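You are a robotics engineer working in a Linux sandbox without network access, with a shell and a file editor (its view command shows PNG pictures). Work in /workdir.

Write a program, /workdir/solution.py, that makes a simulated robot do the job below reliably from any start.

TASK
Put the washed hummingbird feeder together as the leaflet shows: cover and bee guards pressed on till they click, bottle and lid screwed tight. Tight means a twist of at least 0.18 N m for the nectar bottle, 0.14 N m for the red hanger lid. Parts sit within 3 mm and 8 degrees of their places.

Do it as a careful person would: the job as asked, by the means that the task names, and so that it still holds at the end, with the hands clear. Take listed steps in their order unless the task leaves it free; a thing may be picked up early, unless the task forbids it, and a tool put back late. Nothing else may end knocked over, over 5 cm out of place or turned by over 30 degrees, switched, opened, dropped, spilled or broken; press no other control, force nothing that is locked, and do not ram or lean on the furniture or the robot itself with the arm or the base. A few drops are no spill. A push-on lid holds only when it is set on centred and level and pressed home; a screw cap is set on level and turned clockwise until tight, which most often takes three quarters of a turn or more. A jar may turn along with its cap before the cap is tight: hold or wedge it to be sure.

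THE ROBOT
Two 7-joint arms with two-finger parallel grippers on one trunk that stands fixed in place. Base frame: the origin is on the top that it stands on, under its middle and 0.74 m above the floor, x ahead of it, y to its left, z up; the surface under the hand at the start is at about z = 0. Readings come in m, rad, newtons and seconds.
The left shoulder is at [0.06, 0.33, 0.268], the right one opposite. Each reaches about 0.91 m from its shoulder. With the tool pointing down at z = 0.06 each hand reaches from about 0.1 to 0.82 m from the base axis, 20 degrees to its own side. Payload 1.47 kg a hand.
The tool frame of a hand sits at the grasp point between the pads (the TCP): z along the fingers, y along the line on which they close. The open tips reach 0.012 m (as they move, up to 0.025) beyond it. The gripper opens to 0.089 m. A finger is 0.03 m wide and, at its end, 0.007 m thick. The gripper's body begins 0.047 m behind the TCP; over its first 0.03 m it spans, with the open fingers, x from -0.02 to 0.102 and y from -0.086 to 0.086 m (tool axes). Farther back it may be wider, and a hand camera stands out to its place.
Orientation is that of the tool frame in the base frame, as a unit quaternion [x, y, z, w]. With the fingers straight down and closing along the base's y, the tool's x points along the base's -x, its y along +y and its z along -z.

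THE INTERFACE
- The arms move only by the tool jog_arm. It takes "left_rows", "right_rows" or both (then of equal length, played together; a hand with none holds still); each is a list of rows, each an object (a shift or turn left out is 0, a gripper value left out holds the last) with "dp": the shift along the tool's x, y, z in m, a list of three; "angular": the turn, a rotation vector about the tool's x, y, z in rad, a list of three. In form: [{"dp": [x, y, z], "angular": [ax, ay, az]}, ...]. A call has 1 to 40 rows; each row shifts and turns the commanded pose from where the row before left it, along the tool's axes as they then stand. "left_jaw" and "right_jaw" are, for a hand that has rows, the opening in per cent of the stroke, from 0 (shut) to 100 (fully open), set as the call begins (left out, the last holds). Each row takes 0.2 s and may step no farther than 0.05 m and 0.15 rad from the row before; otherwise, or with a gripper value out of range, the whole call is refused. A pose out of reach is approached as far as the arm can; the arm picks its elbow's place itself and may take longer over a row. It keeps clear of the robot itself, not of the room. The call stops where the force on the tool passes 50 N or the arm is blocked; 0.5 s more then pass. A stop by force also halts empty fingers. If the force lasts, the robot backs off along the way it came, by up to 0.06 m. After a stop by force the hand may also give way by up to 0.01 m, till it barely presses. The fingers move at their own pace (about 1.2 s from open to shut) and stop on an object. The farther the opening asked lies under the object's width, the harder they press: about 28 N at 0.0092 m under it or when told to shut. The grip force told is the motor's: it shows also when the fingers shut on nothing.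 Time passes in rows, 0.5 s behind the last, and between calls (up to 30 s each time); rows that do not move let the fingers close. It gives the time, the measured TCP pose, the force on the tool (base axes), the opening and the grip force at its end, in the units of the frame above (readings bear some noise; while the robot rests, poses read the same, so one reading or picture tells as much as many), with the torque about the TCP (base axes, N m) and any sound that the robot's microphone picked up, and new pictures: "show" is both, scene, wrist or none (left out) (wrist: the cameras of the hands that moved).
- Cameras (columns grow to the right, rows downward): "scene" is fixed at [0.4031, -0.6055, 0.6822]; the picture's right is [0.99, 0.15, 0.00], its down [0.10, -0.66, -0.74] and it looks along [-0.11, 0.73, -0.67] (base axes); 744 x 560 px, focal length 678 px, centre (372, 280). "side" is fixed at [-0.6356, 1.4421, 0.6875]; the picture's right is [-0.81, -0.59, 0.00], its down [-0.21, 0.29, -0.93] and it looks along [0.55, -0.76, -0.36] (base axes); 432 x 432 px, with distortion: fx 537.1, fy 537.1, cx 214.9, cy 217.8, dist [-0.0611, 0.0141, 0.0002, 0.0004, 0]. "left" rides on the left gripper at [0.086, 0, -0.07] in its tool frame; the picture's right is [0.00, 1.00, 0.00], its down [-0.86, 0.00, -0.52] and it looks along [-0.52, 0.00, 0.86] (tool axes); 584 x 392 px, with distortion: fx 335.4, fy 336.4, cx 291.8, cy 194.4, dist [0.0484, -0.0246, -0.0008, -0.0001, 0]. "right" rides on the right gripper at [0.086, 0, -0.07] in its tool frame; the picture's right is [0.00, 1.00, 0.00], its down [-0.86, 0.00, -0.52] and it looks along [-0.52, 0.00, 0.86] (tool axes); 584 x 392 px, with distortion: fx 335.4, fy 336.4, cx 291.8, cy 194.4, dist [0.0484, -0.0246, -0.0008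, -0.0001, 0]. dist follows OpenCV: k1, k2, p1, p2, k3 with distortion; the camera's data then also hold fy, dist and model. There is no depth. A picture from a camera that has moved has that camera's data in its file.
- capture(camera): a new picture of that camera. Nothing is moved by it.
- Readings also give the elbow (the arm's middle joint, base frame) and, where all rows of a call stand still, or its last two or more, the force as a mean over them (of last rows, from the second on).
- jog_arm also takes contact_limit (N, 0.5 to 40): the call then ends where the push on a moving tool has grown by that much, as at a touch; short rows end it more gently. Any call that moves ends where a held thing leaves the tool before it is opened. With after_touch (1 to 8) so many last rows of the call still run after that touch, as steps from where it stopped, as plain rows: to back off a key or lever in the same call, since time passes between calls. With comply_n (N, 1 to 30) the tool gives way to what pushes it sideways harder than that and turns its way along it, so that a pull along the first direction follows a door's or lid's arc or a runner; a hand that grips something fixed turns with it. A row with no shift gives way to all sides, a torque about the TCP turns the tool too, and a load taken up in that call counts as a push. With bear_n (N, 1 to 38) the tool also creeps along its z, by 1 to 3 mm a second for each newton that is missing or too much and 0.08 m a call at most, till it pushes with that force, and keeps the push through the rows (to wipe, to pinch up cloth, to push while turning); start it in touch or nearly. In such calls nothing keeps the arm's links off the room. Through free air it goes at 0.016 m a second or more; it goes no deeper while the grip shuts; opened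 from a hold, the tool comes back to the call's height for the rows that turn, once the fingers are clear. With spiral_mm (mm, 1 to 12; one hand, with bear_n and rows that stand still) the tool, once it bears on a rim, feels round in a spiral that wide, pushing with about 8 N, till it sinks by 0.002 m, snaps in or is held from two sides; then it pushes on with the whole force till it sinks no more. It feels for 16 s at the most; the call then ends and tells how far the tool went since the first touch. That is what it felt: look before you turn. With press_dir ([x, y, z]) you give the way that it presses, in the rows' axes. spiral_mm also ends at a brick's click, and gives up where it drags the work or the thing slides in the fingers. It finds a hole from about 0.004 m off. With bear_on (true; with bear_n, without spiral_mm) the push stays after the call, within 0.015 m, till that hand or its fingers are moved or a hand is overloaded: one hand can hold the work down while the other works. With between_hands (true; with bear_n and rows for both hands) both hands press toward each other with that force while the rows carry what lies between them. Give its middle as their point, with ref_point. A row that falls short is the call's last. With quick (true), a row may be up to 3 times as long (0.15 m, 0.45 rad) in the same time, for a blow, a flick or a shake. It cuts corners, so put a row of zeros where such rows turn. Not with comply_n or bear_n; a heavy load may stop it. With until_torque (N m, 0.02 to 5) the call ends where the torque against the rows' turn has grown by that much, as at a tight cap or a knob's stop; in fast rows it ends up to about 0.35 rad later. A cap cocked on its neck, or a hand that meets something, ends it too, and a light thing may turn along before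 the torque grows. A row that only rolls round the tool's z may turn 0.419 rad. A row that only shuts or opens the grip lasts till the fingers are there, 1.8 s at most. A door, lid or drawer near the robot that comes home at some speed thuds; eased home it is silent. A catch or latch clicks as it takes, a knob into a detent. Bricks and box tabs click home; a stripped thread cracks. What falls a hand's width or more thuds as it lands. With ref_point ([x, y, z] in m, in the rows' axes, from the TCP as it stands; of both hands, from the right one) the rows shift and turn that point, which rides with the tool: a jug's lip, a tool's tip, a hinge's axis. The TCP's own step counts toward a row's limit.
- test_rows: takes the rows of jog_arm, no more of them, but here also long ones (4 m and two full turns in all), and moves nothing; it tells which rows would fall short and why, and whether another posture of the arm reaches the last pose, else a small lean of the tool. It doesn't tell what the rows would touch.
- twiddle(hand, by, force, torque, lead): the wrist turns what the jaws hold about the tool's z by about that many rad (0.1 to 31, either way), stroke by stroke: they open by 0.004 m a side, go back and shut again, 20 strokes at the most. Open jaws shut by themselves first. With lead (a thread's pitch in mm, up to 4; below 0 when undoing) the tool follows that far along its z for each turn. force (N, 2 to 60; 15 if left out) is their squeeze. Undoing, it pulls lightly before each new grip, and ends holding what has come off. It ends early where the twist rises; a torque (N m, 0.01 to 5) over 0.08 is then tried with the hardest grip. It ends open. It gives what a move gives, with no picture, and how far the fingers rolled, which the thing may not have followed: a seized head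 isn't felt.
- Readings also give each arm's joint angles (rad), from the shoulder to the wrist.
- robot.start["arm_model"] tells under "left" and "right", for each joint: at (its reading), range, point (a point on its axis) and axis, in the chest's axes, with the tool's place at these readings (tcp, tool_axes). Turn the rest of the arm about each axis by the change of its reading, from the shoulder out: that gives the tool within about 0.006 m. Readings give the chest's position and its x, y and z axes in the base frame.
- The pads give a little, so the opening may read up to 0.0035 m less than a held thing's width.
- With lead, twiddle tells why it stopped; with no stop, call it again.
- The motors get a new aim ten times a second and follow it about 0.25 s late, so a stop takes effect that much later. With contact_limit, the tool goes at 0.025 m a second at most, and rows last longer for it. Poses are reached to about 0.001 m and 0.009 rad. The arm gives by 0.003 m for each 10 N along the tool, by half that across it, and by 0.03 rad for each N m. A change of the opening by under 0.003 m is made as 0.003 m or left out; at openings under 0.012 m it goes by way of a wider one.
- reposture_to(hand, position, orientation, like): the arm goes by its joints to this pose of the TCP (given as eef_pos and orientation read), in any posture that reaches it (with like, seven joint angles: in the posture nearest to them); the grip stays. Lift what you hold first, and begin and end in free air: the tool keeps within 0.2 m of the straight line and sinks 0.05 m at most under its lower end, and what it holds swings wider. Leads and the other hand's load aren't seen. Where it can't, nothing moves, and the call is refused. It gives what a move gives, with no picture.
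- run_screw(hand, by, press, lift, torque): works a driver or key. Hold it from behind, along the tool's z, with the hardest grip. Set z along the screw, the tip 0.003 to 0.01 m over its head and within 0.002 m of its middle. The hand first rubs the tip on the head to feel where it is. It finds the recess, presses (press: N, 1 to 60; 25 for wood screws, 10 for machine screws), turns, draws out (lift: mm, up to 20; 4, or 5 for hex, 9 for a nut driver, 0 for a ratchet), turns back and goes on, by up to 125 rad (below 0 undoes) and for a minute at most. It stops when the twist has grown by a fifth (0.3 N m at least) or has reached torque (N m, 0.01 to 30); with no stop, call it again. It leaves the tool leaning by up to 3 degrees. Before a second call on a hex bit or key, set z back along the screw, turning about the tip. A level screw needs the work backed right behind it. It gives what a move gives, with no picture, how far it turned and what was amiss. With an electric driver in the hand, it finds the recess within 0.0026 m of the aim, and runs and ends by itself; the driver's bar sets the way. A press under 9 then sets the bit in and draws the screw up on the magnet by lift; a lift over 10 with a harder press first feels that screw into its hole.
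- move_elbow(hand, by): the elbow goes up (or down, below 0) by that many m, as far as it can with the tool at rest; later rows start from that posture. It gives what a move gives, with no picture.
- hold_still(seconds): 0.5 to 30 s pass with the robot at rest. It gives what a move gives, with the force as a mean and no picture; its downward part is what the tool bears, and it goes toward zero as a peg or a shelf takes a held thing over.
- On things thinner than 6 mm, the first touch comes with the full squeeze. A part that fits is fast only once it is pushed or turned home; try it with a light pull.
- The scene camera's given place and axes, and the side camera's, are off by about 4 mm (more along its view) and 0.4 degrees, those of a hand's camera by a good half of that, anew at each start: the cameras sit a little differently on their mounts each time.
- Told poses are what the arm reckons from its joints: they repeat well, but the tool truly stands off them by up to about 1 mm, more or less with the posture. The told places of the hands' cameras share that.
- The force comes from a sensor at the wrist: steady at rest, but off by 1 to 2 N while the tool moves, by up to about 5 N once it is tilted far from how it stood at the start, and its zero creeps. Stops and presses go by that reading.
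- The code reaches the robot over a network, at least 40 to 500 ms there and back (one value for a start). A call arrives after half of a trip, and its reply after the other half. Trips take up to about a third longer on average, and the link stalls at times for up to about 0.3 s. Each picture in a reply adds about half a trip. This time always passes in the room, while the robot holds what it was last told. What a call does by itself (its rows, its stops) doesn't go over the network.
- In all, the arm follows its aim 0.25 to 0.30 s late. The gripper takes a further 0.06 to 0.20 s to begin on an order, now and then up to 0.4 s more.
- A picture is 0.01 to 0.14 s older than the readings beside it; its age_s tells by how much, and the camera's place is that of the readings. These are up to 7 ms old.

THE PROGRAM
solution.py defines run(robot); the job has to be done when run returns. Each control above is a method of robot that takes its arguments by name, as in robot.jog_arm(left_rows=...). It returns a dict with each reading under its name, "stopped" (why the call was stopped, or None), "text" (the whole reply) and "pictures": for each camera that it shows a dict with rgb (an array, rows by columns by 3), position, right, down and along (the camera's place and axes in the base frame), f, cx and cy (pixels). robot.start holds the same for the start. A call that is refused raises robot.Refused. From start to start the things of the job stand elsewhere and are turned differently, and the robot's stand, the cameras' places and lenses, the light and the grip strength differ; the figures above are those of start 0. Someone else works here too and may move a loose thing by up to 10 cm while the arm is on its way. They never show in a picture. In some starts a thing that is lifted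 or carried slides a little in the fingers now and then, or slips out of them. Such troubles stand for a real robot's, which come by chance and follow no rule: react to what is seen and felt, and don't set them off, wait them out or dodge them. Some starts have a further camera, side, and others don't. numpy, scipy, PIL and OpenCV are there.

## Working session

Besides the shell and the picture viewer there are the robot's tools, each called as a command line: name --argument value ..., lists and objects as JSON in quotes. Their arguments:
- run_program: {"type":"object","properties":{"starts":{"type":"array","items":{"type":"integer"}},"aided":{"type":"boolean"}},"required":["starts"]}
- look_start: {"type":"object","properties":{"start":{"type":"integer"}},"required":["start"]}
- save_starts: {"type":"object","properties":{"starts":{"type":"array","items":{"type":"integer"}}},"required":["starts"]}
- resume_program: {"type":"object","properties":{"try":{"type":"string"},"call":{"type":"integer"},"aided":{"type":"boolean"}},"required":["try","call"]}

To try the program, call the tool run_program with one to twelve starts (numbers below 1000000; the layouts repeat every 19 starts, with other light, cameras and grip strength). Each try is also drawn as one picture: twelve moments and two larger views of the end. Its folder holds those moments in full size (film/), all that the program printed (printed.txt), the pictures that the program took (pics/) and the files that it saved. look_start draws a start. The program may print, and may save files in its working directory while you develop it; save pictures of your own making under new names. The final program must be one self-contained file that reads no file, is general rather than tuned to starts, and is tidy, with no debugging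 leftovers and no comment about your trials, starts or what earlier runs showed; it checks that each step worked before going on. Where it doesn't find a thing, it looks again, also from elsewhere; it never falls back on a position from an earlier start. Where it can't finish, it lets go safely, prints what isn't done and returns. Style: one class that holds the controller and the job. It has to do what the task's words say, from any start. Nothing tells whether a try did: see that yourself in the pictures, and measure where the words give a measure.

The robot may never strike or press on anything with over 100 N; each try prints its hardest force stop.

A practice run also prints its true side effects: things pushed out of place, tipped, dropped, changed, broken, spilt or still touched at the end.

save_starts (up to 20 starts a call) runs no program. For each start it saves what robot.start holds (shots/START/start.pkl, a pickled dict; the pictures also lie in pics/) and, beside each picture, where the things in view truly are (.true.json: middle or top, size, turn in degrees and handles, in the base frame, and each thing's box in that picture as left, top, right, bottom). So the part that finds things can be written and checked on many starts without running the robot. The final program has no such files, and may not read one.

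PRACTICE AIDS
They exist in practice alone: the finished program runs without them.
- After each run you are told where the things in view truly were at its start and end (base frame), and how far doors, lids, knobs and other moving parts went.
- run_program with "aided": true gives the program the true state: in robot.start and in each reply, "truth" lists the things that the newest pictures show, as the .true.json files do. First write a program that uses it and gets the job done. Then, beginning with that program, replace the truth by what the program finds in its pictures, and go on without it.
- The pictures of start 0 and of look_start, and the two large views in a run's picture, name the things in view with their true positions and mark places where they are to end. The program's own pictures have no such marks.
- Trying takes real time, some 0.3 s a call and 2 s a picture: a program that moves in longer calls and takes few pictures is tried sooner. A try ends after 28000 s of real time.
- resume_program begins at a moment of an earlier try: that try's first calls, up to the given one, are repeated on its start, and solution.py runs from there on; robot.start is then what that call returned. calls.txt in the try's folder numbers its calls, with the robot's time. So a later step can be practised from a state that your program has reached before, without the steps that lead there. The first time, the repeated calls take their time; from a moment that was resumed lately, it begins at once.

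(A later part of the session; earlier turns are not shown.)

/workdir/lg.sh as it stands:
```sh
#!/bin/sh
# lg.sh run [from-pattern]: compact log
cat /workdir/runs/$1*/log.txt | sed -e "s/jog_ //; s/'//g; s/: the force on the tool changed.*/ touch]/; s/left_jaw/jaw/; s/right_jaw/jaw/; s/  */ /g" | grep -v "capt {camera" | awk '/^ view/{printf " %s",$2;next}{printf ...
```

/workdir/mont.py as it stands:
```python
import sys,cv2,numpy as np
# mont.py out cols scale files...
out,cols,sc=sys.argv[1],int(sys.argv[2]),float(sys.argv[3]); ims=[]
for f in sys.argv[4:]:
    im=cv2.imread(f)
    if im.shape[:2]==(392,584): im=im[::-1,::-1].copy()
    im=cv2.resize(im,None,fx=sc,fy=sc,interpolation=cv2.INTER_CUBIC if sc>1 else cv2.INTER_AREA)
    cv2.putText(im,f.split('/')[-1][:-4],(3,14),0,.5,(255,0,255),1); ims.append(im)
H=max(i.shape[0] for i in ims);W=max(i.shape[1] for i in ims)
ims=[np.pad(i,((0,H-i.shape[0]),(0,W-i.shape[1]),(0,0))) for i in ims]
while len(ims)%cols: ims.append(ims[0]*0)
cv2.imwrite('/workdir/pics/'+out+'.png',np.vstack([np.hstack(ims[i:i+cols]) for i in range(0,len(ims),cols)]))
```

run_program --starts '[8,1,3,7,4,14]' --aided true

```text
start 8: the program ran to its end; ended at 87 s after 36 calls; force stops 0; side effects: hf perch is still touched; picture: runs/020_start8/film.png
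truly, at the start (base frame, m): nectar basin middle [0.36, 0.25, 0.015], turned -90.0 degrees; green perch ring middle [0.199, 0.485, 0.006], turned -100.0 degrees; white feeder flower middle [0.416, 0.361, 0.006], turned 168.0 degrees; white feeder flower middle [0.449, 0.552, 0.006], turned 27.0 degrees; white feeder flower middle [0.252, 0.289, 0.006], turned -174.0 degrees; white feeder flower middle [0.402, 0.473, 0.006], turned -70.0 degrees; black seal ring middle [0.297, -0.094, 0.003], turned 36.0 degrees; red basin cover middle [0.316, 0.09, 0.016], turned -119.0 degrees; yellow bee guard middle [0.473, 0.303, 0.007], turned -84.0 degrees; yellow bee guard middle [0.522, 0.034, 0.007], turned 37.0 degrees; yellow bee guard middle [0.131, 0.091, 0.007], turned 93.0 degrees; yellow bee guard middle [0.496, 0.249, 0.007], turned 145.0 degrees; nectar bottle middle [0.404, -0.112, 0.028], turned 168.0 degrees; red hanger lid middle [0.144, -0.022, 0.018], turned -30.0 degrees; leaflet middle [0.692, 0.203, 0.133], turned -92.0 degrees
truly, at the end (base frame, m): nectar basin middle [0.36, 0.25, 0.015], turned -90.0 degrees; green perch ring middle [0.215, 0.402, 0.219], turned -104.0 degrees; white feeder flower middle [0.416, 0.361, 0.006], turned 168.0 degrees; white feeder flower middle [0.449, 0.552, 0.006], turned 27.0 degrees; white feeder flower middle [0.252, 0.289, 0.006], turned -174.0 degrees; white feeder flower middle [0.402, 0.473, 0.006], turned -70.0 degrees; black seal ring middle [0.297, -0.094, 0.003], turned 36.0 degrees; red basin cover middle [0.316, 0.09, 0.016], turned -119.0 degrees; yellow bee guard middle [0.473, 0.303, 0.007], turned -84.0 degrees; yellow bee guard middle [0.522, 0.034, 0.007], turned 37.0 degrees; yellow bee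 guard middle [0.131, 0.091, 0.007], turned 93.0 degrees; yellow bee guard middle [0.496, 0.249, 0.007], turned 145.0 degrees; nectar bottle middle [0.404, -0.112, 0.028], turned 168.0 degrees; red hanger lid middle [0.144, -0.022, 0.018], turned -30.0 degrees; leaflet middle [0.692, 0.203, 0.133], turned -92.0 degrees
perch ring: the perch has moved
perch ring: there is no free spot for the perch
perch ring: there is no free spot for the perch
perch ring: there is no free spot for the perch
Not done: perch ring, cover, flower, flower, flower, flower, bee guard, bee guard, bee guard, bee guard, seal ring, bottle, screwing the bottle, lid

start 1: the program ran to its end; ended at 1714 s after 705 calls; force stops 0; side effects: hf bottle is still touched; picture: runs/020_start1/film.png
truly, at the start (base frame, m): nectar basin middle [0.381, 0.204, 0.015], turned 1.0 degrees; green perch ring middle [0.282, 0.503, 0.006], turned 170.0 degrees; white feeder flower middle [0.428, 0.444, 0.006], turned 82.0 degrees; white feeder flower middle [0.475, 0.329, 0.006], turned 101.0 degrees; white feeder flower middle [0.414, 0.046, 0.006], turned 71.0 degrees; white feeder flower middle [0.531, 0.203, 0.006], turned 155.0 degrees; black seal ring middle [0.231, -0.106, 0.003], turned -75.0 degrees; red basin cover middle [0.204, 0.094, 0.016], turned 56.0 degrees; yellow bee guard middle [0.538, 0.366, 0.007], turned 64.0 degrees; yellow bee guard middle [0.472, 0.283, 0.007], turned 166.0 degrees; yellow bee guard middle [0.528, 0.01, 0.007], turned 20.0 degrees; yellow bee guard middle [0.291, 0.245, 0.007], turned -169.0 degrees; nectar bottle middle [0.415, -0.181, 0.028], turned -68.0 degrees; red hanger lid middle [0.257, -0.219, 0.018], turned -115.0 degrees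; leaflet middle [0.693, 0.252, 0.133], turned -95.0 degrees
truly, at the end (base frame, m): nectar basin middle [0.42, 0.17, 0.015], turned 2.0 degrees; green perch ring middle [0.42, 0.171, 0.01], turned 175.0 degrees; white feeder flower middle [0.446, 0.139, 0.04], turned 167.0 degrees; white feeder flower middle [0.388, 0.144, 0.04], turned 38.0 degrees; white feeder flower middle [0.394, 0.202, 0.04], turned -16.0 degrees; white feeder flower middle [0.451, 0.196, 0.04], turned 110.0 degrees; black seal ring middle [0.42, 0.171, 0.037], turned -119.0 degrees; red basin cover middle [0.42, 0.17, 0.038], turned 85.0 degrees; yellow bee guard middle [0.446, 0.139, 0.053], turned 146.0 degrees; yellow bee guard middle [0.451, 0.196, 0.053], turned -108.0 degrees; yellow bee guard middle [0.388, 0.144, 0.053], turned -62.0 degrees; yellow bee guard middle [0.394, 0.202, 0.053], turned -84.0 degrees; nectar bottle middle [0.222, -0.631, 0.275], turned -116.0 degrees; red hanger lid middle [0.257, -0.219, 0.018], turned -115.0 degrees; leaflet middle [0.693, 0.252, 0.133], turned -95.0 degrees
bottle: the bottle does not get lined up with its place
bottle: the bottle does not get lined up with its place
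bottle: the bottle does not get lined up with its place
bottle: the bottle does not get lined up with its place
Not done: bottle, screwing the bottle, lid

start 3: the program ran to its end; ended at 1102 s after 555 calls; force stops 0; side effects: hf guard2 is still touched; picture: runs/020_start3/film.png
truly, at the start (base frame, m): nectar basin middle [0.431, 0.287, 0.015], turned 86.0 degrees; green perch ring middle [0.27, 0.513, 0.006], turned 36.0 degrees; white feeder flower middle [0.519, 0.517, 0.006], turned 127.0 degrees; white feeder flower middle [0.48, 0.172, 0.006], turned -147.0 degrees; white feeder flower middle [0.451, 0.582, 0.006], turned -87.0 degrees; white feeder flower middle [0.319, 0.258, 0.006], turned 36.0 degrees; black seal ring middle [0.181, -0.021, 0.003], turned 117.0 degrees; red basin cover middle [0.34, 0.058, 0.016], turned -169.0 degrees; yellow bee guard middle [0.573, 0.359, 0.007], turned -121.0 degrees; yellow bee guard middle [0.418, 0.428, 0.007], turned 22.0 degrees; yellow bee guard middle [0.229, 0.174, 0.007], turned 148.0 degrees; yellow bee guard middle [0.187, -0.165, 0.007], turned -117.0 degrees; nectar bottle middle [0.522, 0.018, 0.028], turned -108.0 degrees; red hanger lid middle [0.358, -0.137, 0.018], turned -118.0 degrees; leaflet middle [0.723, 0.318, 0.133], turned -88.0 degrees
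truly, at the end (base frame, m): nectar basin middle [0.438, 0.292, 0.015], turned 85.0 degrees; green perch ring middle [0.439, 0.292, 0.01], turned 37.0 degrees; white feeder flower middle [0.398, 0.298, 0.04], turned -154.0 degrees; white feeder flower middle [0.444, 0.332, 0.04], turned -64.0 degrees; white feeder flower middle [0.433, 0.252, 0.04], turned -171.0 degrees; white feeder flower middle [0.479, 0.287, 0.04], turned -8.0 degrees; black seal ring middle [0.181, -0.021, 0.003], turned 117.0 degrees; red basin cover middle [0.438, 0.292, 0.038], turned -143.0 degrees; yellow bee guard middle [0.444, 0.333, 0.053], turned -159.0 degrees; yellow bee guard middle [0.479, 0.287, 0.053], turned -76.0 degrees; yellow bee guard middle [0.225, 0.615, 0.279], turned -61.0 degrees; yellow bee guard middle [0.187, -0.165, 0.007], turned -117.0 degrees; nectar bottle middle [0.522, 0.018, 0.028], turned -108.0 degrees; red hanger lid middle [0.358, -0.137, 0.018], turned -118.0 degrees; leaflet middle [0.723, 0.318, 0.133], turned -88.0 degrees
flower: the flower has moved
flower: the flower is no longer where it was
bee guard: the guard does not get lined up with its place
bee guard: the guard does not get lined up with its place
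bee guard: the guard does not get lined up with its place
bee guard: the guard does not get lined up with its place
Not done: bee guard, bee guard, seal ring, bottle, screwing the bottle, lid

start 7: the program ran to its end; ended at 376 s after 177 calls; force stops 0; side effects: none; picture: runs/020_start7/film.png
truly, at the start (base frame, m): nectar basin middle [0.295, -0.093, 0.015], turned 129.0 degrees; green perch ring middle [0.22, 0.143, 0.006], turned -158.0 degrees; white feeder flower middle [0.509, 0.096, 0.006], turned -161.0 degrees; white feeder flower middle [0.434, 0.151, 0.006], turned 137.0 degrees; white feeder flower middle [0.55, -0.008, 0.006], turned -43.0 degrees; white feeder flower middle [0.226, -0.221, 0.006], turned 93.0 degrees; black seal ring middle [0.325, -0.542, 0.003], turned 83.0 degrees; red basin cover middle [0.469, -0.253, 0.016], turned -81.0 degrees; yellow bee guard middle [0.544, -0.359, 0.007], turned 38.0 degrees; yellow bee guard middle [0.316, -0.214, 0.007], turned -11.0 degrees; yellow bee guard middle [0.57, -0.133, 0.007], turned -172.0 degrees; yellow bee guard middle [0.495, -0.506, 0.007], turned 161.0 degrees; nectar bottle middle [0.444, -0.043, 0.028], turned -78.0 degrees; red hanger lid middle [0.314, -0.4, 0.018], turned 116.0 degrees; leaflet middle [0.721, -0.12, 0.133], turned -86.0 degrees
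truly, at the end (base frame, m): nectar basin middle [0.3, -0.095, 0.015], turned 129.0 degrees; green perch ring middle [0.299, -0.094, 0.01], turned -159.0 degrees; white feeder flower middle [0.283, -0.133, 0.04], turned -78.0 degrees; white feeder flower middle [0.263, -0.079, 0.04], turned 48.0 degrees; white feeder flower middle [0.317, -0.058, 0.04], turned 31.0 degrees; white feeder flower middle [0.338, -0.112, 0.04], turned 156.0 degrees; black seal ring middle [0.325, -0.542, 0.003], turned 83.0 degrees; red basin cover middle [0.3, -0.095, 0.038], turned -69.0 degrees; yellow bee guard middle [0.544, -0.359, 0.007], turned 38.0 degrees; yellow bee guard middle [0.338, -0.112, 0.053], turned -94.0 degrees; yellow bee guard middle [0.57, -0.133, 0.007], turned -172.0 degrees; yellow bee guard middle [0.495, -0.506, 0.007], turned 161.0 degrees; nectar bottle middle [0.444, -0.043, 0.028], turned -78.0 degrees; red hanger lid middle [0.314, -0.4, 0.018], turned 116.0 degrees; leaflet middle [0.721, -0.12, 0.133], turned -86.0 degrees
bee guard: the guard is out of reach
bee guard: the guard is out of reach
bee guard: the guard is out of reach
bee guard: the guard is out of reach
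Not done: bee guard, bee guard, bee guard, seal ring, bottle, screwing the bottle, lid

start 4: the program crashed; ended at 505 s after 257 calls; force stops 0; side effects: hf guard3 is still touched; picture: runs/020_start4/film.png
truly, at the start (base frame, m): nectar basin middle [0.596, -0.001, 0.015], turned 108.0 degrees; green perch ring middle [0.314, -0.174, 0.006], turned -141.0 degrees; white feeder flower middle [0.545, 0.134, 0.006], turned 114.0 degrees; white feeder flower middle [0.405, 0.099, 0.006], turned 175.0 degrees; white feeder flower middle [0.161, 0.039, 0.006], turned -53.0 degrees; white feeder flower middle [0.45, 0.016, 0.006], turned -84.0 degrees; black seal ring middle [0.691, 0.12, 0.003], turned 23.0 degrees; red basin cover middle [0.82, -0.113, 0.016], turned 114.0 degrees; yellow bee guard middle [0.72, 0.061, 0.007], turned 23.0 degrees; yellow bee guard middle [0.701, 0.196, 0.007], turned 1.0 degrees; yellow bee guard middle [0.507, 0.229, 0.007], turned 10.0 degrees; yellow bee guard middle [0.488, 0.188, 0.007], turned 65.0 degrees; nectar bottle middle [0.787, -0.275, 0.028], turned 31.0 degrees; red hanger lid middle [0.861, 0.08, 0.018], turned -97.0 degrees; leaflet middle [0.508, 0.378, 0.133], turned -2.0 degrees
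truly, at the end (base frame, m): nectar basin middle [0.603, 0.002, 0.015], turned 106.0 degrees; green perch ring middle [0.605, 0.002, 0.01], turned -146.0 degrees; white feeder flower middle [0.643, -0.005, 0.04], turned 98.0 degrees; white feeder flower middle [0.563, 0.009, 0.04], turned 97.0 degrees; white feeder flower middle [0.596, -0.038, 0.04], turned -136.0 degrees; white feeder flower middle [0.611, 0.043, 0.04], turned -174.0 degrees; black seal ring middle [0.691, 0.12, 0.003], turned 23.0 degrees; red basin cover middle [0.603, 0.002, 0.038], turned 125.0 degrees; yellow bee guard middle [0.644, -0.005, 0.053], turned -32.0 degrees; yellow bee guard middle [0.611, 0.042, 0.053], turned -37.0 degrees; yellow bee guard middle [0.507, 0.229, 0.007], turned 10.0 degrees; yellow bee guard middle [0.487, 0.188, 0.066], turned 66.0 degrees; nectar bottle middle [0.787, -0.275, 0.028], turned 31.0 degrees; red hanger lid middle [0.861, 0.08, 0.018], turned -97.0 degrees; leaflet middle [0.508, 0.378, 0.133], turned -2.0 degrees
Traceback (most recent call last):
  File "solution.py", line 1621, in run
    try: j.run()
         ~~~~~^^
  File "solution.py", line 1523, in run
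    step()
    ~~~~^^
  File "solution.py", line 1391, in fit_guard
    part = self.fetch("guard")
  File "solution.py", line 1225, in fetch
    self.set_aside(part)
    ~~~~~~~~~~~~~~^^^^^^
  File "solution.py", line 1204, in set_aside
    costs = [apart(spot, here) + 3 * min(max(abs(apart(spot, self.shoulder(hand)) - 0.46), 0.13) for hand in hands)
                                     ~~~^^^^^^^^^^^^^^^^^^^^^^^^^^^^^^^^^^^^^^^^^^^^^^^^^^^^^^^^^^^^^^^^^^^^^^^^^^^
ValueError: min() iterable argument is empty

start 14: the program ran to its end; ended at 523 s after 239 calls; force stops 0; side effects: none; picture: runs/020_start14/film.png
truly, at the start (base frame, m): nectar basin middle [0.368, 0.025, 0.015], turned 95.0 degrees; green perch ring middle [0.162, -0.103, 0.006], turned 87.0 degrees; white feeder flower middle [0.073, 0.212, 0.006], turned -167.0 degrees; white feeder flower middle [0.151, 0.042, 0.006], turned -170.0 degrees; white feeder flower middle [0.274, 0.161, 0.006], turned 135.0 degrees; white feeder flower middle [0.408, 0.205, 0.006], turned 166.0 degrees; black seal ring middle [0.764, -0.18, 0.003], turned 123.0 degrees; red basin cover middle [0.598, -0.063, 0.016], turned -53.0 degrees; yellow bee guard middle [0.228, 0.143, 0.007], turned 5.0 degrees; yellow bee guard middle [0.654, 0.105, 0.007], turned 3.0 degrees; yellow bee guard middle [0.239, 0.033, 0.007], turned -99.0 degrees; yellow bee guard middle [0.525, 0.191, 0.007], turned -33.0 degrees; nectar bottle middle [0.532, 0.088, 0.028], turned 166.0 degrees; red hanger lid middle [0.643, 0.179, 0.018], turned 2.0 degrees; leaflet middle [0.424, 0.363, 0.133], turned 1.0 degrees
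truly, at the end (base frame, m): nectar basin middle [0.374, 0.025, 0.015], turned 95.0 degrees; green perch ring middle [0.375, 0.026, 0.01], turned 90.0 degrees; white feeder flower middle [0.346, -0.004, 0.04], turned 83.0 degrees; white feeder flower middle [0.344, 0.054, 0.04], turned -117.0 degrees; white feeder flower middle [0.404, -0.003, 0.04], turned -151.0 degrees; white feeder flower middle [0.402, 0.055, 0.04], turned 83.0 degrees; black seal ring middle [0.764, -0.18, 0.003], turned 123.0 degrees; red basin cover middle [0.374, 0.025, 0.038], turned -88.0 degrees; yellow bee guard middle [0.402, 0.055, 0.053], turned 98.0 degrees; yellow bee guard middle [0.654, 0.105, 0.007], turned 3.0 degrees; yellow bee guard middle [0.404, -0.003, 0.053], turned 172.0 degrees; yellow bee guard middle [0.525, 0.191, 0.007], turned -33.0 degrees; nectar bottle middle [0.532, 0.088, 0.028], turned 166.0 degrees; red hanger lid middle [0.643, 0.179, 0.018], turned 2.0 degrees; leaflet middle [0.424, 0.363, 0.133], turned 1.0 degrees
perch ring: the perch has moved
bee guard: the guard is out of reach
bee guard: the guard is out of reach
bee guard: the guard is out of reach
bee guard: the guard is out of reach
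Not done: bee guard, bee guard, seal ring, bottle, screwing the bottle, lid
```

```bash
ls /workdir/runs | tail -6
```

```text
020_start1
020_start14
020_start3
020_start4
020_start7
020_start8
```

```bash
cd /workdir; cat > ev.sh <<'EOF'
#!/bin/sh
# ev.sh run pattern [before] [after] [max] : log around the first matches
W=${W:-200} /workdir/lg.sh $1 | sed -e 's/ F\[[^]]*\] T\[[^]]*\]//' | grep -m${5:-1} -B${3:-8} -A${4:-4} -E "$2"
EOF
chmod +x ev.sh; ./ev.sh 020_start8 '^##' 8 22; echo; grep -h -E "REFUSED|CLOSE" runs/020*/log.txt | cut -c1-150 | sort | uniq -c | sort -rn | head -12; grep -c . runs/020*/log.txt; grep cpu runs/020*/log.txt
```

```text
 survey trust0.94 blur6 seal [298.3 -96.6 0. ] r[0. 0. 0.] true-own [-1.3 2.6 0. ] yaw 36.0 tilt 0
 survey trust0.95 blur5 guard [522.6 33.7 0. ] r[0. 0. 0.] true-own [-0.6 0.3 0. ] yaw 37.0 tilt 0
10 t30 repo l [247.2 485.1 258.3] yaw49 z[15.4 4. ] gap88.8/0.1 q[-0.06 -1.31 -0.51 2.79 -0.49 1.34 0.65] 
11 t32 repo l [250.7 458.7 131.7] yaw60 z[0.1 0.1] gap88.8/0.0 q[ 0.4 -1.29 -0.97 2.89 -0.93 1.44 1.24] 
12 t33 l [250.7 458.4 131.9] yaw60 z[0.2 0.1] gap88.8/0.0  v010
 measure perch [199.4 486. 0. ] r[0. 0. 0.] true-own [-0.4 -1. -1. ] yaw -100.0 tilt 0
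13 t37 {jaw: 22.5} l [255.6 470.8 131.6] yaw75 z[-0.2 -0.3] gap20.1/0.0 
14 t39 l [254.7 471.6 59. ] yaw75 z[-0.2 0. ] gap20.1/0.0  v011
## perch ring: the perch has moved
15 t40 {jaw: 36.11} l [254.8 471.6 59. ] yaw75 z[-0.2 0. ] gap32.0/0.1 
16 t42 l [254.6 470.4 118.4] yaw75 z[-0.1 0.1] gap32.0/0.1 
17 t44 repo l [286.9 571.3 231.6] yaw-255 z[-3. 8.5] gap32.0/0.2 q[-0.12 -0.62 -0.52 2.52 -0.48 1.18 1.46] 
18 t46 repo l [425. 593. 199.6] yaw-241 z[-0.1 0.1] gap32.0/0.0 q[-0.6 -0.04 -0.02 2.17 -0. 1.01 1.46] 
19 t48 repo l [353.9 470.9 242.9] yaw90 z[ 7.3 -4.9] gap32.0/0.0 q[-1.13 -0.65 0.49 2.51 0.47 1.21 0.68] 
20 t50 repo l [255. 471.3 132. ] yaw75 z[0.1 0.1] gap32.0/0.1 q[-1.67 -1.27 1. 2.86 0.95 1.43 -0.12] 
21 t52 {jaw: 100.0} l [255.1 471.3 132. ] yaw75 z[0.1 0.1] gap88.8/0.1 
22 t53 l [255.1 471.2 132. ] yaw75 z[0.1 0.1] gap88.8/0.1  v012
 measure perch [215.2 397.9 0. ] r[0. 0. 0.] true-own [-0.2 -0.9 -1. ] yaw -99.0 tilt 0
23 t59 repo l [353.5 472. 243.4] yaw44 z[ 7.1 -5. ] gap88.8/0.2 q[-1.17 -0.66 0.52 2.51 0.49 1.23 -0.13] 
24 t61 repo l [424.8 593.6 199.6] yaw29 z[ 0.1 -0.2] gap88.8/0.0 q[-0.65 -0.03 0.02 2.16 0. 1.01 -0.12] 
25 t63 repo l [287.3 504.1 266.5] yaw75 z[-4.9 11.4] gap88.8/0.0 q[ 0.14 -0.79 -0.46 2.52 -0.54 1.44 1.2 ] 
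26 t66 repo l [270.3 416.9 134.4] yaw-255 z[-3.1 11.4] gap88.8/0.1 q[ 0.96 -1.48 -0.99 2.86 -1.1 1.8 2.54] 
27 t67 l [269.9 417.1 134.6] yaw-255 z[-3.1 11.4] gap88.8/0.0  v013
 measure perch [214.8 397.6 0. ] r[0. 0. 0.] true-own [ 0.2 -0.6 -1. ] yaw -99.0 tilt 0
28 t71 {jaw: 22.5} l [269. 415.9 134.4] yaw-255 z[-2.9 11.6] gap31.4/0.9 
29 t73 l [269.2 416.7 60.6] yaw-255 z[-2.9 11.7] gap19.5/0.1  v014
30 t75 l [269.9 416.1 58.5] yaw-255 z[-3.4 11.3] gap19.5/0.1 
31 t77 {contact_limit: 6} l [269.6 416.2 34.7] yaw-255 z[-3.4 11.3] gap19.5/0.2 
32 t79 {jaw: 0.0} l [269.6 416.1 34.8] yaw-255 z[-3.1 11.7] gap4.0/25.8 
33 t80 l [269.6 416.1 34.8] yaw-255 z[-3.1 11.7] gap4.0/25.9  v015
34 t84 l [269.7 416.2 133.7] yaw-255 z[-3.1 11.5] gap3.6/25.0  v016

runs/020_start1/log.txt:1039
runs/020_start14/log.txt:384
runs/020_start3/log.txt:823
runs/020_start4/log.txt:428
runs/020_start7/log.txt:303
runs/020_start8/log.txt:78
runs/020_start1/log.txt:cpu 128.212080886
runs/020_start14/log.txt:cpu 74.353381409
runs/020_start3/log.txt:cpu 87.17433559599999
runs/020_start4/log.txt:cpu 48.950926529
runs/020_start7/log.txt:cpu 39.059391468
runs/020_start8/log.txt:cpu 21.941644762
```

```bash
cd /workdir; W=250 ./lg.sh 020_start1 | sed -e 's/ F\[[^]]*\] T\[[^]]*\]//' | grep -E "^ (hold|feeder|attach|measure)|##|heard" | cut -c1-130 | head -90
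```

```text
 measure basin [381.4 204.3 0. ] r[0. 0. 0.] true-own [-0.4 -0.3 0. ] yaw 1.0 tilt 0
 hold basin [381.6 203.1 88.7] r[-0.1 0.2 0. ] true-own [ 0.4 -1.1 0.3] yaw 1.0 tilt 0
 hold basin [400. 180.8 89.9] r[ 0.3 -0. 0.4] true-own [-0. -0.8 0.1] yaw 1.0 tilt 0
 measure perch [282.2 503.2 0. ] r[0. 0. 0.] true-own [-0.2 -0.2 -1. ] yaw 170.0 tilt 0
 hold perch [282.8 503. 99.7] r[-0.8 0.4 -2.6] true-own [ 0.2 -0. -0.7] yaw 170.0 tilt 0
 hold perch [399.9 179.8 65.1] r[-0.2 0.3 -0.7] true-own [ 0.1 0.2 -2.1] yaw 172.0 tilt 1
 feeder basin [401.1 179.3 0. ] r[0. 0. 0.3] true-own [-1.1 -0.3 0. ] yaw 1.0 tilt 0
 feeder basin [402.9 178.5 0. ] r[0. 0. 0.3] true-own [-0.9 -0.5 0. ] yaw 1.0 tilt 0
 attach perch [402.9 178.5 3.5] r[0. 0. 0.3] true-own [-0.9 -0.5 -0.5] yaw 173.0 tilt 0
 measure cover [204.5 94.1 -0. ] r[ 0. 0. 10.8] true-own [-0.5 -0.1 0. ] yaw 56.0 tilt 0
 hold cover [203.6 93.8 69.2] r[-0.8 0.2 10.2] true-own [-0.6 -0.8 -1.2] yaw 55.0 tilt 1
 hold cover [402.4 179. 90.8] r[ 0.1 0.1 38.2] true-own [-0.4 -1. 0.2] yaw 83.0 tilt 0
 feeder basin [402.2 178.6 0. ] r[ 0. 0. 38.3] true-own [-0.2 -0.6 0. ] yaw 1.0 tilt 0
97 t224 {bear_n: 30} r [405.1 183.5 58.5] yaw84 z[0.2 1.1] gap40.0/27.6 [heard: snap]
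 attach cover [402.2 178.6 22. ] r[ 0. 0. 38.3] true-own [0.8 1.4 0. ] yaw 83.0 tilt 0
 feeder cover [403.5 180.4 22. ] r[ 0. 0. 37.6] true-own [-0.5 -0.4 0. ] yaw 83.0 tilt 0
 measure flower [530.6 203.3 0. ] r[ 0. 0. 64.6] true-own [ 0.4 -0.3 0. ] yaw 155.0 tilt 0
 hold flower [530.5 204.2 59.5] r[ 0.1 0. 65.2] true-own [ 0.5 -0.2 0.5] yaw 155.0 tilt 0
 hold flower [436.6 205.8 87.1] r[-0.1 -0.1 19.9] true-own [-0.6 -0.8 -0.1] yaw 109.0 tilt 0
 feeder cover [404.4 180.3 22. ] r[ 0. 0. 37.6] true-own [-1.4 -0.3 0. ] yaw 83.0 tilt 0
 attach flower [436.9 205.3 34. ] r[ 0. 0. 37.6] true-own [ 1.1 -3.3 0. ] yaw 109.0 tilt 0
 feeder cover [406.7 177.1 22. ] r[ 0. 0. 38.4] true-own [-0.7 -0.1 0. ] yaw 84.0 tilt 0
 measure flower [413.8 46.4 0. ] r[ 0. 0. -18.2] true-own [ 0.2 -0.4 0. ] yaw 71.0 tilt 0
 hold flower [412.6 46.3 59.3] r[ 0.1 -0.2 -15.9] true-own [ 0.4 0.7 -0.3] yaw 72.0 tilt 0
 hold flower [381.2 209.3 87.8] r[ 0.2 0.1 -103.6] true-own [ 0.8 -0.3 0.2] yaw -16.0 tilt 0
 feeder cover [406.8 176.2 22. ] r[ 0. 0. 38.5] true-own [-0.8 0.8 0. ] yaw 84.0 tilt 0
 attach flower [381.2 208.3 34. ] r[ 0. 0. 38.5] true-own [-2.2 -0.3 0. ] yaw -15.0 tilt 0
 feeder cover [406.3 175.3 22. ] r[ 0. 0. 39.8] true-own [-0.3 0.7 0. ] yaw 85.0 tilt 0
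 measure flower [475.3 329. 0. ] r[ 0. 0. 11.6] true-own [-0.3 -0. 0. ] yaw 101.0 tilt 0
 hold flower [474.5 328.8 60.6] r[ 0. -0.3 11.2] true-own [ 0.5 0.2 -0.6] yaw 101.0 tilt 0
 hold flower [375.6 149.7 88.4] r[ -0. -0.1 -50.5] true-own [ 0.4 0.3 -0.4] yaw 40.0 tilt 0
 feeder cover [405.9 175.6 22. ] r[ 0. 0. 39.8] true-own [ 0.1 0.4 -0. ] yaw 85.0 tilt 0
 attach flower [374.4 149.3 34. ] r[ 0. 0. 39.8] true-own [ 0.6 -2.3 0. ] yaw 39.0 tilt 0
 feeder cover [406.8 173. 22. ] r[ 0. 0. 40.4] true-own [ 0.2 -0. -0. ] yaw 86.0 tilt 0
 measure flower [427.7 444.2 0. ] r[ 0. 0. -7.7] true-own [ 0.3 -0.2 0. ] yaw 82.0 tilt 0
 hold flower [428.2 444.4 59.6] r[-0.2 0. -7.9] true-own [-0.2 0.6 0.4] yaw 82.0 tilt 0
 hold flower [432.8 142.8 87.7] r[ 0.3 -0.1 76.5] true-own [-0.8 0.2 0.3] yaw 166.0 tilt 0
 feeder cover [407.6 172.9 22. ] r[ 0. 0. 40.4] true-own [-0.6 0.1 -0. ] yaw 86.0 tilt 0
 attach flower [434.2 141.6 34. ] r[ 0. 0. 40.4] true-own [3.8 1.4 0. ] yaw 166.0 tilt 0
 feeder cover [412.5 174.8 22. ] r[ 0. 0. 38.2] true-own [-0.5 0.2 -0. ] yaw 83.0 tilt 0
 measure guard [471.8 282.7 0. ] r[0. 0. 0.] true-own [0.2 0.3 0. ] yaw 166.0 tilt 0
 hold guard [472.3 282.1 60.2] r[0.4 0.2 0.5] true-own [-0.3 -0.1 -0.2] yaw 167.0 tilt 0
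 hold guard [444.7 200.3 87.9] r[-0.2 -0.1 83.3] true-own [-0.7 -0.3 0.1] yaw -110.0 tilt 0
 feeder cover [413. 175.8 22. ] r[ 0. 0. 38.2] true-own [-1. -0.8 -0. ] yaw 83.0 tilt 0
223 t544 {bear_n: 19} l [447.7 199.8 73.7] yaw38 z[0.7 0.2] gap14.8/28.6 [heard: snap]
 attach guard [445.2 201.1 45.4] r[ 0. 0. 38.2] true-own [ 1.8 -1.1 0.6] yaw -110.0 tilt 0
 feeder cover [415.2 175.2 22. ] r[ 0. 0. 37.1] true-own [-0.2 -0.2 -0. ] yaw 82.0 tilt 0
 measure guard [291. 245. 0.] r[0. 0. 0.] true-own [ 0. -0. 0.] yaw -169.0 tilt 0
 hold guard [290.5 245.7 59. ] r[ 0.1 -0. -0.1] true-own [-0.5 -0.7 -0. ] yaw -169.0 tilt 0
 hold guard [389.8 208.6 87.9] r[-0. 0.1 82. ] true-own [ 0.2 -0.6 0.1] yaw -87.0 tilt 0
 feeder cover [414.6 175.2 22. ] r[ 0. 0. 37.] true-own [ 0.4 -0.2 -0. ] yaw 82.0 tilt 0
244 t591 {bear_n: 19} l [391.2 207.2 74.2] yaw-233 z[0.5 0.4] gap14.3/28.6 [heard: snap]
 attach guard [389.9 208. 45.4] r[ 0. 0. 37.] true-own [ 1.1 -1. 0.6] yaw -87.0 tilt 0
 feeder cover [415.4 174.5 22. ] r[ 0. 0. 36.9] true-own [ 0.6 -0.5 -0. ] yaw 82.0 tilt 0
 measure guard [528.3 10. 0. ] r[0. 0. 0.] true-own [-0.3 -0. 0. ] yaw 20.0 tilt 0
 hold guard [527.6 11.4 60.7] r[ 0.1 -0.1 -0. ] true-own [ 0.4 -0.4 0.3] yaw 19.0 tilt 0
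 hold guard [382.7 149.5 88.1] r[ 0.1 -0. -83.3] true-own [-0.7 -0.5 -0.1] yaw -64.0 tilt 0
 feeder cover [416.3 174.5 22. ] r[ 0. 0. 36.8] true-own [-0.3 -0.5 -0. ] yaw 82.0 tilt 0
270 t648 {bear_n: 19} l [384.3 148.3 72.8] yaw37 z[-0.2 -0.4] gap14.8/27.9 [heard: snap]
 attach guard [383.5 149.9 45.4] r[ 0. 0. 36.8] true-own [ 1.5 -1.9 0.6] yaw -64.0 tilt 0
 feeder cover [417.8 173.5 22. ] r[ 0. 0. 37.3] true-own [-0.8 -0.5 -0. ] yaw 82.0 tilt 0
 measure guard [538.5 365.7 0. ] r[0. 0. 0.] true-own [-0.5 0.3 0. ] yaw 64.0 tilt 0
 hold guard [539. 365.6 60.3] r[ 0.1 -0.1 0.4] true-own [ 0. -0.6 -0.3] yaw 65.0 tilt 0
 hold guard [442.5 141.3 88.3] r[-0. -0.4 83.1] true-own [ 0.5 -0.3 -0.3] yaw 148.0 tilt 0
 feeder cover [416.9 173.6 22. ] r[ 0. 0. 37.5] true-own [ 0.1 -0.6 -0. ] yaw 82.0 tilt 0
295 t704 {bear_n: 19} l [446.1 138.8 73.2] yaw-234 z[ 1. -0.8] gap14.8/27.8 [heard: snap]
 attach guard [442.9 140.7 45.4] r[ 0. 0. 37.5] true-own [ 3.1 -2.7 0.6] yaw 146.0 tilt 0
 feeder NONE cover [419.8 170.2 22. ] r[ 0. 0. 37.5] true-own [ 0.2 -0.2 -0. ] yaw 85.0 tilt 0
 measure seal [ 231.1 -105.7 0. ] r[0. 0. 0.] true-own [-0.1 -0.3 0. ] yaw -75.0 tilt 0
 hold seal [ 230.9 -104.9 57. ] r[ 0.1 -0.2 0.1] true-own [ 0.1 -1.1 0. ] yaw -75.0 tilt 1
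 hold seal [419.7 170.2 85.6] r[ -0.2 0.4 -40. ] true-own [-0.7 -0.2 0.4] yaw -115.0 tilt 0
 feeder NONE cover [419.8 170.2 22. ] r[ 0. 0. 37.5] true-own [ 0.2 -0.2 -0. ] yaw 85.0 tilt 0
 hold seal [419.4 170. 85.6] r[ 0.2 0. -40. ] true-own [-0.4 -1. 0.4] yaw -115.0 tilt 1
 feeder NONE cover [419.8 170.2 22. ] r[ 0. 0. 37.5] true-own [ 0.2 -0.2 -0. ] yaw 85.0 tilt 0
 hold seal [420.5 170.9 86.2] r[ 0. -0. -40.4] true-own [-0.5 -0.9 -0.2] yaw -116.0 tilt 1
 feeder NONE cover [419.8 170.2 22. ] r[ 0. 0. 37.5] true-own [ 0.2 -0.2 -0. ] yaw 85.0 tilt 0
 hold seal [419.2 170.3 85.1] r[ -0.3 0.2 -40.2] true-own [-0.2 -0.3 -0.1] yaw -116.0 tilt 1
 feeder NONE cover [419.8 170.2 22. ] r[ 0. 0. 37.5] true-own [ 0.2 -0.2 -0. ] yaw 85.0 tilt 0
 hold seal [419.6 170.3 85.7] r[ -0.3 0.1 -40. ] true-own [ 0.4 -0.3 0.3] yaw -115.0 tilt 1
 feeder cover [416.6 174.1 22. ] r[ 0. 0. 37.5] true-own [ 3.4 -4.1 -0. ] yaw 85.0 tilt 0
 attach seal [416.6 174.1 35. ] r[ 0. 0. 37.5] true-own [ 3.4 -3.1 -1. ] yaw -119.0 tilt 0
 feeder NONE cover [419.7 171.1 22. ] r[ 0. 0. 37.5] true-own [ 0.3 -1.1 -0. ] yaw 85.0 tilt 0
 measure bottle [ 435.2 -233.5 28. ] r[-81.2 -39. -6.8] true-own [0.2 0.4 0. ] yaw -68.0 tilt 90
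 hold bottle [ 434.5 -232.4 109.5] r[-82.6 -38.8 -7. ] true-own [ 0.3 -0.9 -0.3] yaw 29.0 tilt 90
 hold bottle [420. 172.8 84.2] r[ -0.7 -1.7 -15.1] true-own [ 1.6 -2.6 1.9] yaw -75.0 tilt 1
 feeder NONE cover [419.7 171.1 22. ] r[ 0. 0. 37.5] true-own [ 0.3 -1.1 -0. ] yaw 85.0 tilt 0
 hold bottle [418.8 171.1 86.3] r[ 0.1 1.2 -29.9] true-own [ 0.1 -1.7 0.7] yaw -90.0 tilt 3
 feeder NONE cover [419.7 171.1 22. ] r[ 0. 0. 37.5] true-own [ 0.3 -1.1 -0. ] yaw 85.0 tilt 0
 hold bottle [419.9 171.9 85.7] r[ 0.5 0.1 -29.7] true-own [ 0.1 -1.4 0.3] yaw -89.0 tilt 2
 feeder NONE cover [419.7 171.1 22. ] r[ 0. 0. 37.5] true-own [ 0.3 -1.1 -0. ] yaw 85.0 tilt 0
```

```bash
cd /workdir; W=250 ./lg.sh 020_start1 | grep -B14 -A1 "attach flower" | sed -n '1,16p;52,70p' | cut -c1-175; W=250 ./lg.sh 020_start1 | grep -B3 "feeder NONE" | grep -o "v[0-9][0-9][0-9]" | head -12 | tr '\n' ' '
```

```text
 hold flower [436.6 205.8 87.1] r[-0.1 -0.1 19.9] true-own [-0.6 -0.8 -0.1] yaw 109.0 tilt 0
 feeder cover [404.4 180.3 22. ] r[ 0. 0. 37.6] true-own [-1.4 -0.3 0. ] yaw 83.0 tilt 0
121 t276 l [437.2 205.2 94. ] yaw37 z[-0.1 0.1] F[-0.6, -0.3, 0.1] T[0.03, -0.08, 0.0] gap30.5/18.2 
122 t277 l [436. 205.2 92. ] yaw38 z[ 0.2 -0.3] F[-0.8, -0.1, -0.3] T[0.01, -0.11, 0.0] gap30.5/18.5 
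123 t279 l [437. 204.2 90.9] yaw37 z[ 0.2 -0.3] F[-0.3, 0.0, 0.0] T[0.0, -0.04, 0.0] gap30.5/17.9 
124 t280 l [437. 205.7 88.8] yaw37 z[-0. 0.1] F[-0.3, 0.0, -0.1] T[-0.01, -0.04, 0.01] gap30.5/18.6 
125 t282 l [436.2 204.9 87.6] yaw38 z[ 0.2 -0.3] F[-0.6, 0.0, -0.1] T[0.0, -0.08, 0.01] gap30.5/18.4 
126 t284 {contact_limit: 2.5} l [436.7 205. 82.4] yaw38 z[ 0.2 -0.3] F[-0.6, -0.1, 0.2] T[0.02, -0.08, 0.0] gap30.5/18.8 ["stopped in row 5 (left hand) touch]
127 t286 {press_dir: [5.796805959916093e-05, -0.006322516293522273, 0.9999800110139316], bear_n: 4} l [436.5 204.8 72.4] yaw38 z[ 0.2 -0.3] F[-0.5, -0.2, 0.0] T[0.03, -0.06, 0
128 t304 {press_dir: [5.796805959916093e-05, -0.006322516293522273, 0.9999800110139316], bear_n: 8, spiral_mm: 3} l [438.2 202.1 65.5] yaw37 z[ 0.4 -0.5] F[0.1, 1.5, 7.9] T[0.
129 t306 {jaw: 44.99} l [437.9 202.2 65.5] yaw37 z[ 0.4 -0.5] F[-0.7, 0.2, 0.0] T[-0.01, -0.09, 0.02] gap40.0/0.1 
130 t308 l [435.7 201.4 132. ] yaw38 z[ 0.1 -0.1] F[-0.7, 0.2, 0.1] T[-0.04, -0.11, -0.01] gap40.0/0.1 
131 t310 {jaw: 100.0} l [435.5 201.2 131.5] yaw38 z[0.1 0. ] F[-0.6, -0.1, -0.1] T[0.0, -0.08, 0.0] gap88.8/0.0 
132 t311 l [435.5 201.2 131.5] yaw38 z[0.1 0. ] F[-0.7, 0.1, -0.2] T[-0.01, -0.12, 0.0] gap88.8/0.1  v043
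 attach flower [436.9 205.3 34. ] r[ 0. 0. 37.6] true-own [ 1.1 -3.3 0. ] yaw 109.0 tilt 0
 feeder cover [406.7 177.1 22. ] r[ 0. 0. 38.4] true-own [-0.7 -0.1 0. ] yaw 84.0 tilt 0
 hold flower [432.8 142.8 87.7] r[ 0.3 -0.1 76.5] true-own [-0.8 0.2 0.3] yaw 166.0 tilt 0
 feeder cover [407.6 172.9 22. ] r[ 0. 0. 40.4] true-own [-0.6 0.1 -0. ] yaw 86.0 tilt 0
192 t464 l [434.7 140.7 93.4] yaw-50 z[-0.2 0.2] F[-0.6, 0.3, 0.1] T[-0.04, -0.1, 0.0] gap30.5/16.4 
193 t465 l [434.4 140.7 91.2] yaw-49 z[-0. -0.1] F[-0.7, 0.4, -0.2] T[-0.06, -0.1, 0.01] gap30.5/16.4 
194 t467 l [435.2 141.7 89.8] yaw-50 z[-0. -0.1] F[-0.7, 0.3, -0.2] T[-0.04, -0.09, 0.02] gap30.5/16.0 
195 t468 l [434. 141. 88.7] yaw-50 z[-0.4 0.3] F[-0.5, 0.5, 0.0] T[-0.08, -0.07, 0.01] gap30.5/16.1 
196 t470 l [434.8 140.3 86.3] yaw-50 z[ 0. -0.] F[-0.6, 0.6, 0.0] T[-0.08, -0.09, 0.0] gap30.5/16.1 
197 t472 {contact_limit: 2.5} l [434.2 141. 81.8] yaw-50 z[ 0. -0.] F[-0.9, 0.5, 0.2] T[-0.06, -0.14, 0.01] gap30.5/16.0 ["stopped in row 4 (left hand) touch]
198 t474 {press_dir: [0.0, 0.0, 1.0], bear_n: 4} l [435. 140.5 76. ] yaw-50 z[ 0. -0.] F[-0.7, 0.0, -0.1] T[0.0, -0.1, 0.0] gap30.5/15.8 
199 t492 {press_dir: [0.0, 0.0, 1.0], bear_n: 8, spiral_mm: 3} l [438.5 142.1 64.5] yaw-50 z[0.2 0.3] F[-1.8, 3.7, 7.3] T[0.02, -0.14, -0.01] gap30.5/16.0 [the left tool went 
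200 t494 {jaw: 44.99} l [438.3 141.9 64.5] yaw-50 z[0.2 0.3] F[-0.8, 0.3, 0.2] T[-0.04, -0.11, 0.01] gap40.0/0.0 
201 t496 l [437.6 141.2 131.3] yaw-50 z[ 0. -0.] F[-0.8, 0.3, -0.4] T[-0.04, -0.09, 0.0] gap40.0/0.0 
202 t498 {jaw: 100.0} l [437.8 140.9 131.8] yaw-50 z[ 0. -0.] F[-0.7, 0.3, -0.1] T[-0.04, -0.1, -0.01] gap88.8/0.0 
203 t499 l [437.8 140.9 131.8] yaw-50 z[ 0. -0.] F[-0.8, 0.2, -0.2] T[-0.03, -0.13, 0.0] gap88.8/0.0  v061
 attach flower [434.2 141.6 34. ] r[ 0. 0. 40.4] true-own [3.8 1.4 0. ] yaw 166.0 tilt 0
 feeder cover [412.5 174.8 22. ] r[ 0. 0. 38.2] true-own [-0.5 0.2 -0. ] yaw 83.0 tilt 0
--
71 t149 l [273.1 160.3 30.2] yaw-118 z[0.1 0.2] F[-0.1, -0.4, 0.3] T[0.05, -0.02, -0.01] gap30.4/16.7  v025
72 t152 l [273.7 160.7 90.3] yaw-117 z[-0.2 0.3] F[0.1, 0.0, 0.0] T[0.0, 0.01, -0.01] gap30.4/16.5  v026
v085 v090 v092 v094 v096 v099 v104 v106 v108 v110 v112 v114 
```

```bash
cd /workdir; python3 mont.py a 2 1.2 runs/020_start1/v085.png runs/020_start1/v090.png runs/020_start1/v099.png runs/020_start1/v104.png; ./ev.sh 020_start7 '^##' 6 1;  ./ev.sh 020_start14 '^## bee' 6 1; W=150 ./lg.sh 020_start3 | grep -E "^ (feeder|FORGET)|##" | cut -c1-110 | sed -n '1,40p'
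```

```text
174 t371 {jaw: 27.0} l [ 337.4 -111.5 73.2] yaw-203 z[ 0.7 -0.3] gap23.6/0.1 
175 t372 l [ 336.5 -109.9 122.6] yaw-203 z[ 0.1 -0.1] gap23.6/0.1 
176 t374 {jaw: 100.0} l [ 336.6 -110.1 122.5] yaw-203 z[ 0.2 -0.2] gap88.3/0.0 
177 t376 l [ 336.6 -110.1 122.5] yaw-203 z[ 0.2 -0.2] gap88.3/0.1  v050
 attach guard [ 336.3 -109.6 45.4] r[ 0. 0. -23.] true-own [ 1.7 -2.4 0.6] yaw -94.0 tilt 0
 feeder cover [299.6 -95.1 22. ] r[ 0. 0. -23.8] true-own [0.4 0.1 0. ] yaw -69.0 tilt 0
## bee guard: the guard is out of reach
## bee guard: the guard is out of reach
236 t517 {jaw: 27.0} r [402.5 54.7 73. ] yaw49 z[0.4 0.3] gap24.1/0.1 
237 t519 r [401.3 53.4 123.4] yaw49 z[ 0.3 -0.1] gap24.1/0.1 
238 t521 {jaw: 100.0} r [401.3 53.4 123.1] yaw49 z[ 0.3 -0.1] gap88.9/0.0 
239 t522 r [401.2 53.4 123.1] yaw49 z[ 0.3 -0.1] gap88.9/0.1  v066
 attach guard [400.3 50.2 45.4] r[ 0. 0. -42.6] true-own [1.7 4.8 0.6] yaw 98.0 tilt 0
 feeder NONE cover [377. 26.4 22. ] r[ 0. 0. -42.6] true-own [-3. -1.4 -0. ] yaw -88.0 tilt 0
## bee guard: the guard is out of reach
## bee guard: the guard is out of reach
 FORGET seal [276.5 439.4 0. ] r[0. 0. 0.]
 feeder basin [431.3 287.8 0. ] r[0. 0. 0.] true-own [-0.3 -0.8 0. ] yaw 86.0 tilt 0
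 FORGET perch [431.3 287.8 22.3] r[0.1 0.1 0.3]
 feeder basin [429.4 289.1 0. ] r[0. 0. 0.] true-own [-0.4 -0.1 0. ] yaw 86.0 tilt 0
 feeder basin [429.5 289.3 0. ] r[ 0. 0. -7.] true-own [-0.5 -0.3 -0. ] yaw 86.0 tilt 0
 feeder cover [431.2 288.7 22. ] r[ 0. 0. -7.3] true-own [-0.2 0.3 0. ] yaw -142.0 tilt 0
 feeder cover [431.2 288.6 22. ] r[ 0. 0. -7.3] true-own [-0.2 0.4 0. ] yaw -142.0 tilt 0
 feeder cover [432.1 288.2 22. ] r[ 0. 0. -7.8] true-own [-0.1 -0.2 0. ] yaw -143.0 tilt 0
 feeder cover [431.7 288.2 22. ] r[ 0. 0. -7.8] true-own [ 0.3 -0.2 0. ] yaw -143.0 tilt 0
 feeder cover [433.8 285.4 22. ] r[ 0. 0. -7.3] true-own [ 0.2 -0.4 -0. ] yaw -142.0 tilt 0
## flower: the flower has moved
 FORGET flower [518.8 517.4 0. ] r[ 0. 0. 37.3]
## flower: the flower is no longer where it was
 feeder cover [433.7 285.5 22. ] r[ 0. 0. -7.2] true-own [ 0.3 -0.5 0. ] yaw -142.0 tilt 0
 feeder cover [435. 288.6 22. ] r[ 0. 0. -6.7] true-own [-0. -0.6 0. ] yaw -142.0 tilt 0
 feeder cover [435.5 288.7 22. ] r[ 0. 0. -6.7] true-own [-0.5 -0.7 0. ] yaw -142.0 tilt 0
 feeder cover [436.3 292.1 22. ] r[ 0. 0. -7.4] true-own [-0.3 -0.1 0. ] yaw -142.0 tilt 0
 feeder cover [436.1 291.7 22. ] r[ 0. 0. -7.4] true-own [-0.1 0.3 0. ] yaw -142.0 tilt 0
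 feeder cover [437.6 291.8 22. ] r[ 0. 0. -7.6] true-own [-0.6 0.2 0. ] yaw -143.0 tilt 0
 feeder cover [437.2 291.3 22. ] r[ 0. 0. -7.6] true-own [-0.2 0.7 0. ] yaw -143.0 tilt 0
 feeder cover [440.6 288. 22. ] r[ 0. 0. -7.6] true-own [-2.6 4. 0. ] yaw -143.0 tilt 0
 feeder NONE cover [439. 292.2 22. ] r[ 0. 0. -7.6] true-own [-1. -0.2 0. ] yaw -143.0 tilt 0
 feeder NONE cover [439. 292.2 22. ] r[ 0. 0. -7.6] true-own [-1. -0.2 0. ] yaw -143.0 tilt 0
 feeder NONE cover [439. 292.2 22. ] r[ 0. 0. -7.6] true-own [-1. -0.2 0. ] yaw -143.0 tilt 0
 feeder NONE cover [439. 292.2 22. ] r[ 0. 0. -7.6] true-own [-1. -0.2 0. ] yaw -143.0 tilt 0
 feeder NONE cover [439. 292.2 22. ] r[ 0. 0. -7.6] true-own [-1. -0.2 0. ] yaw -143.0 tilt 0
 feeder NONE cover [439. 292.2 22. ] r[ 0. 0. -7.6] true-own [-1. -0.2 0. ] yaw -143.0 tilt 0
## bee guard: the guard does not get lined up with its place
 feeder NONE cover [439. 292.2 22. ] r[ 0. 0. -7.6] true-own [-1. -0.2 0. ] yaw -143.0 tilt 0
 feeder NONE cover [439. 292.2 22. ] r[ 0. 0. -7.6] true-own [-1. -0.2 0. ] yaw -143.0 tilt 0
 feeder NONE cover [439. 292.2 22. ] r[ 0. 0. -7.6] true-own [-1. -0.2 0. ] yaw -143.0 tilt 0
 feeder NONE cover [439. 292.2 22. ] r[ 0. 0. -7.6] true-own [-1. -0.2 0. ] yaw -143.0 tilt 0
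 feeder NONE cover [439. 292.2 22. ] r[ 0. 0. -7.6] true-own [-1. -0.2 0. ] yaw -143.0 tilt 0
 feeder NONE cover [439. 292.2 22. ] r[ 0. 0. -7.6] true-own [-1. -0.2 0. ] yaw -143.0 tilt 0
## bee guard: the guard does not get lined up with its place
 feeder NONE cover [439. 292.2 22. ] r[ 0. 0. -7.6] true-own [-1. -0.2 0. ] yaw -143.0 tilt 0
 feeder NONE cover [439. 292.2 22. ] r[ 0. 0. -7.6] true-own [-1. -0.2 0. ] yaw -143.0 tilt 0
 feeder NONE cover [439. 292.2 22. ] r[ 0. 0. -7.6] true-own [-1. -0.2 0. ] yaw -143.0 tilt 0
 feeder NONE cover [439. 292.2 22. ] r[ 0. 0. -7.6] true-own [-1. -0.2 0. ] yaw -143.0 tilt 0
 feeder NONE cover [439. 292.2 22. ] r[ 0. 0. -7.6] true-own [-1. -0.2 0. ] yaw -143.0 tilt 0
```

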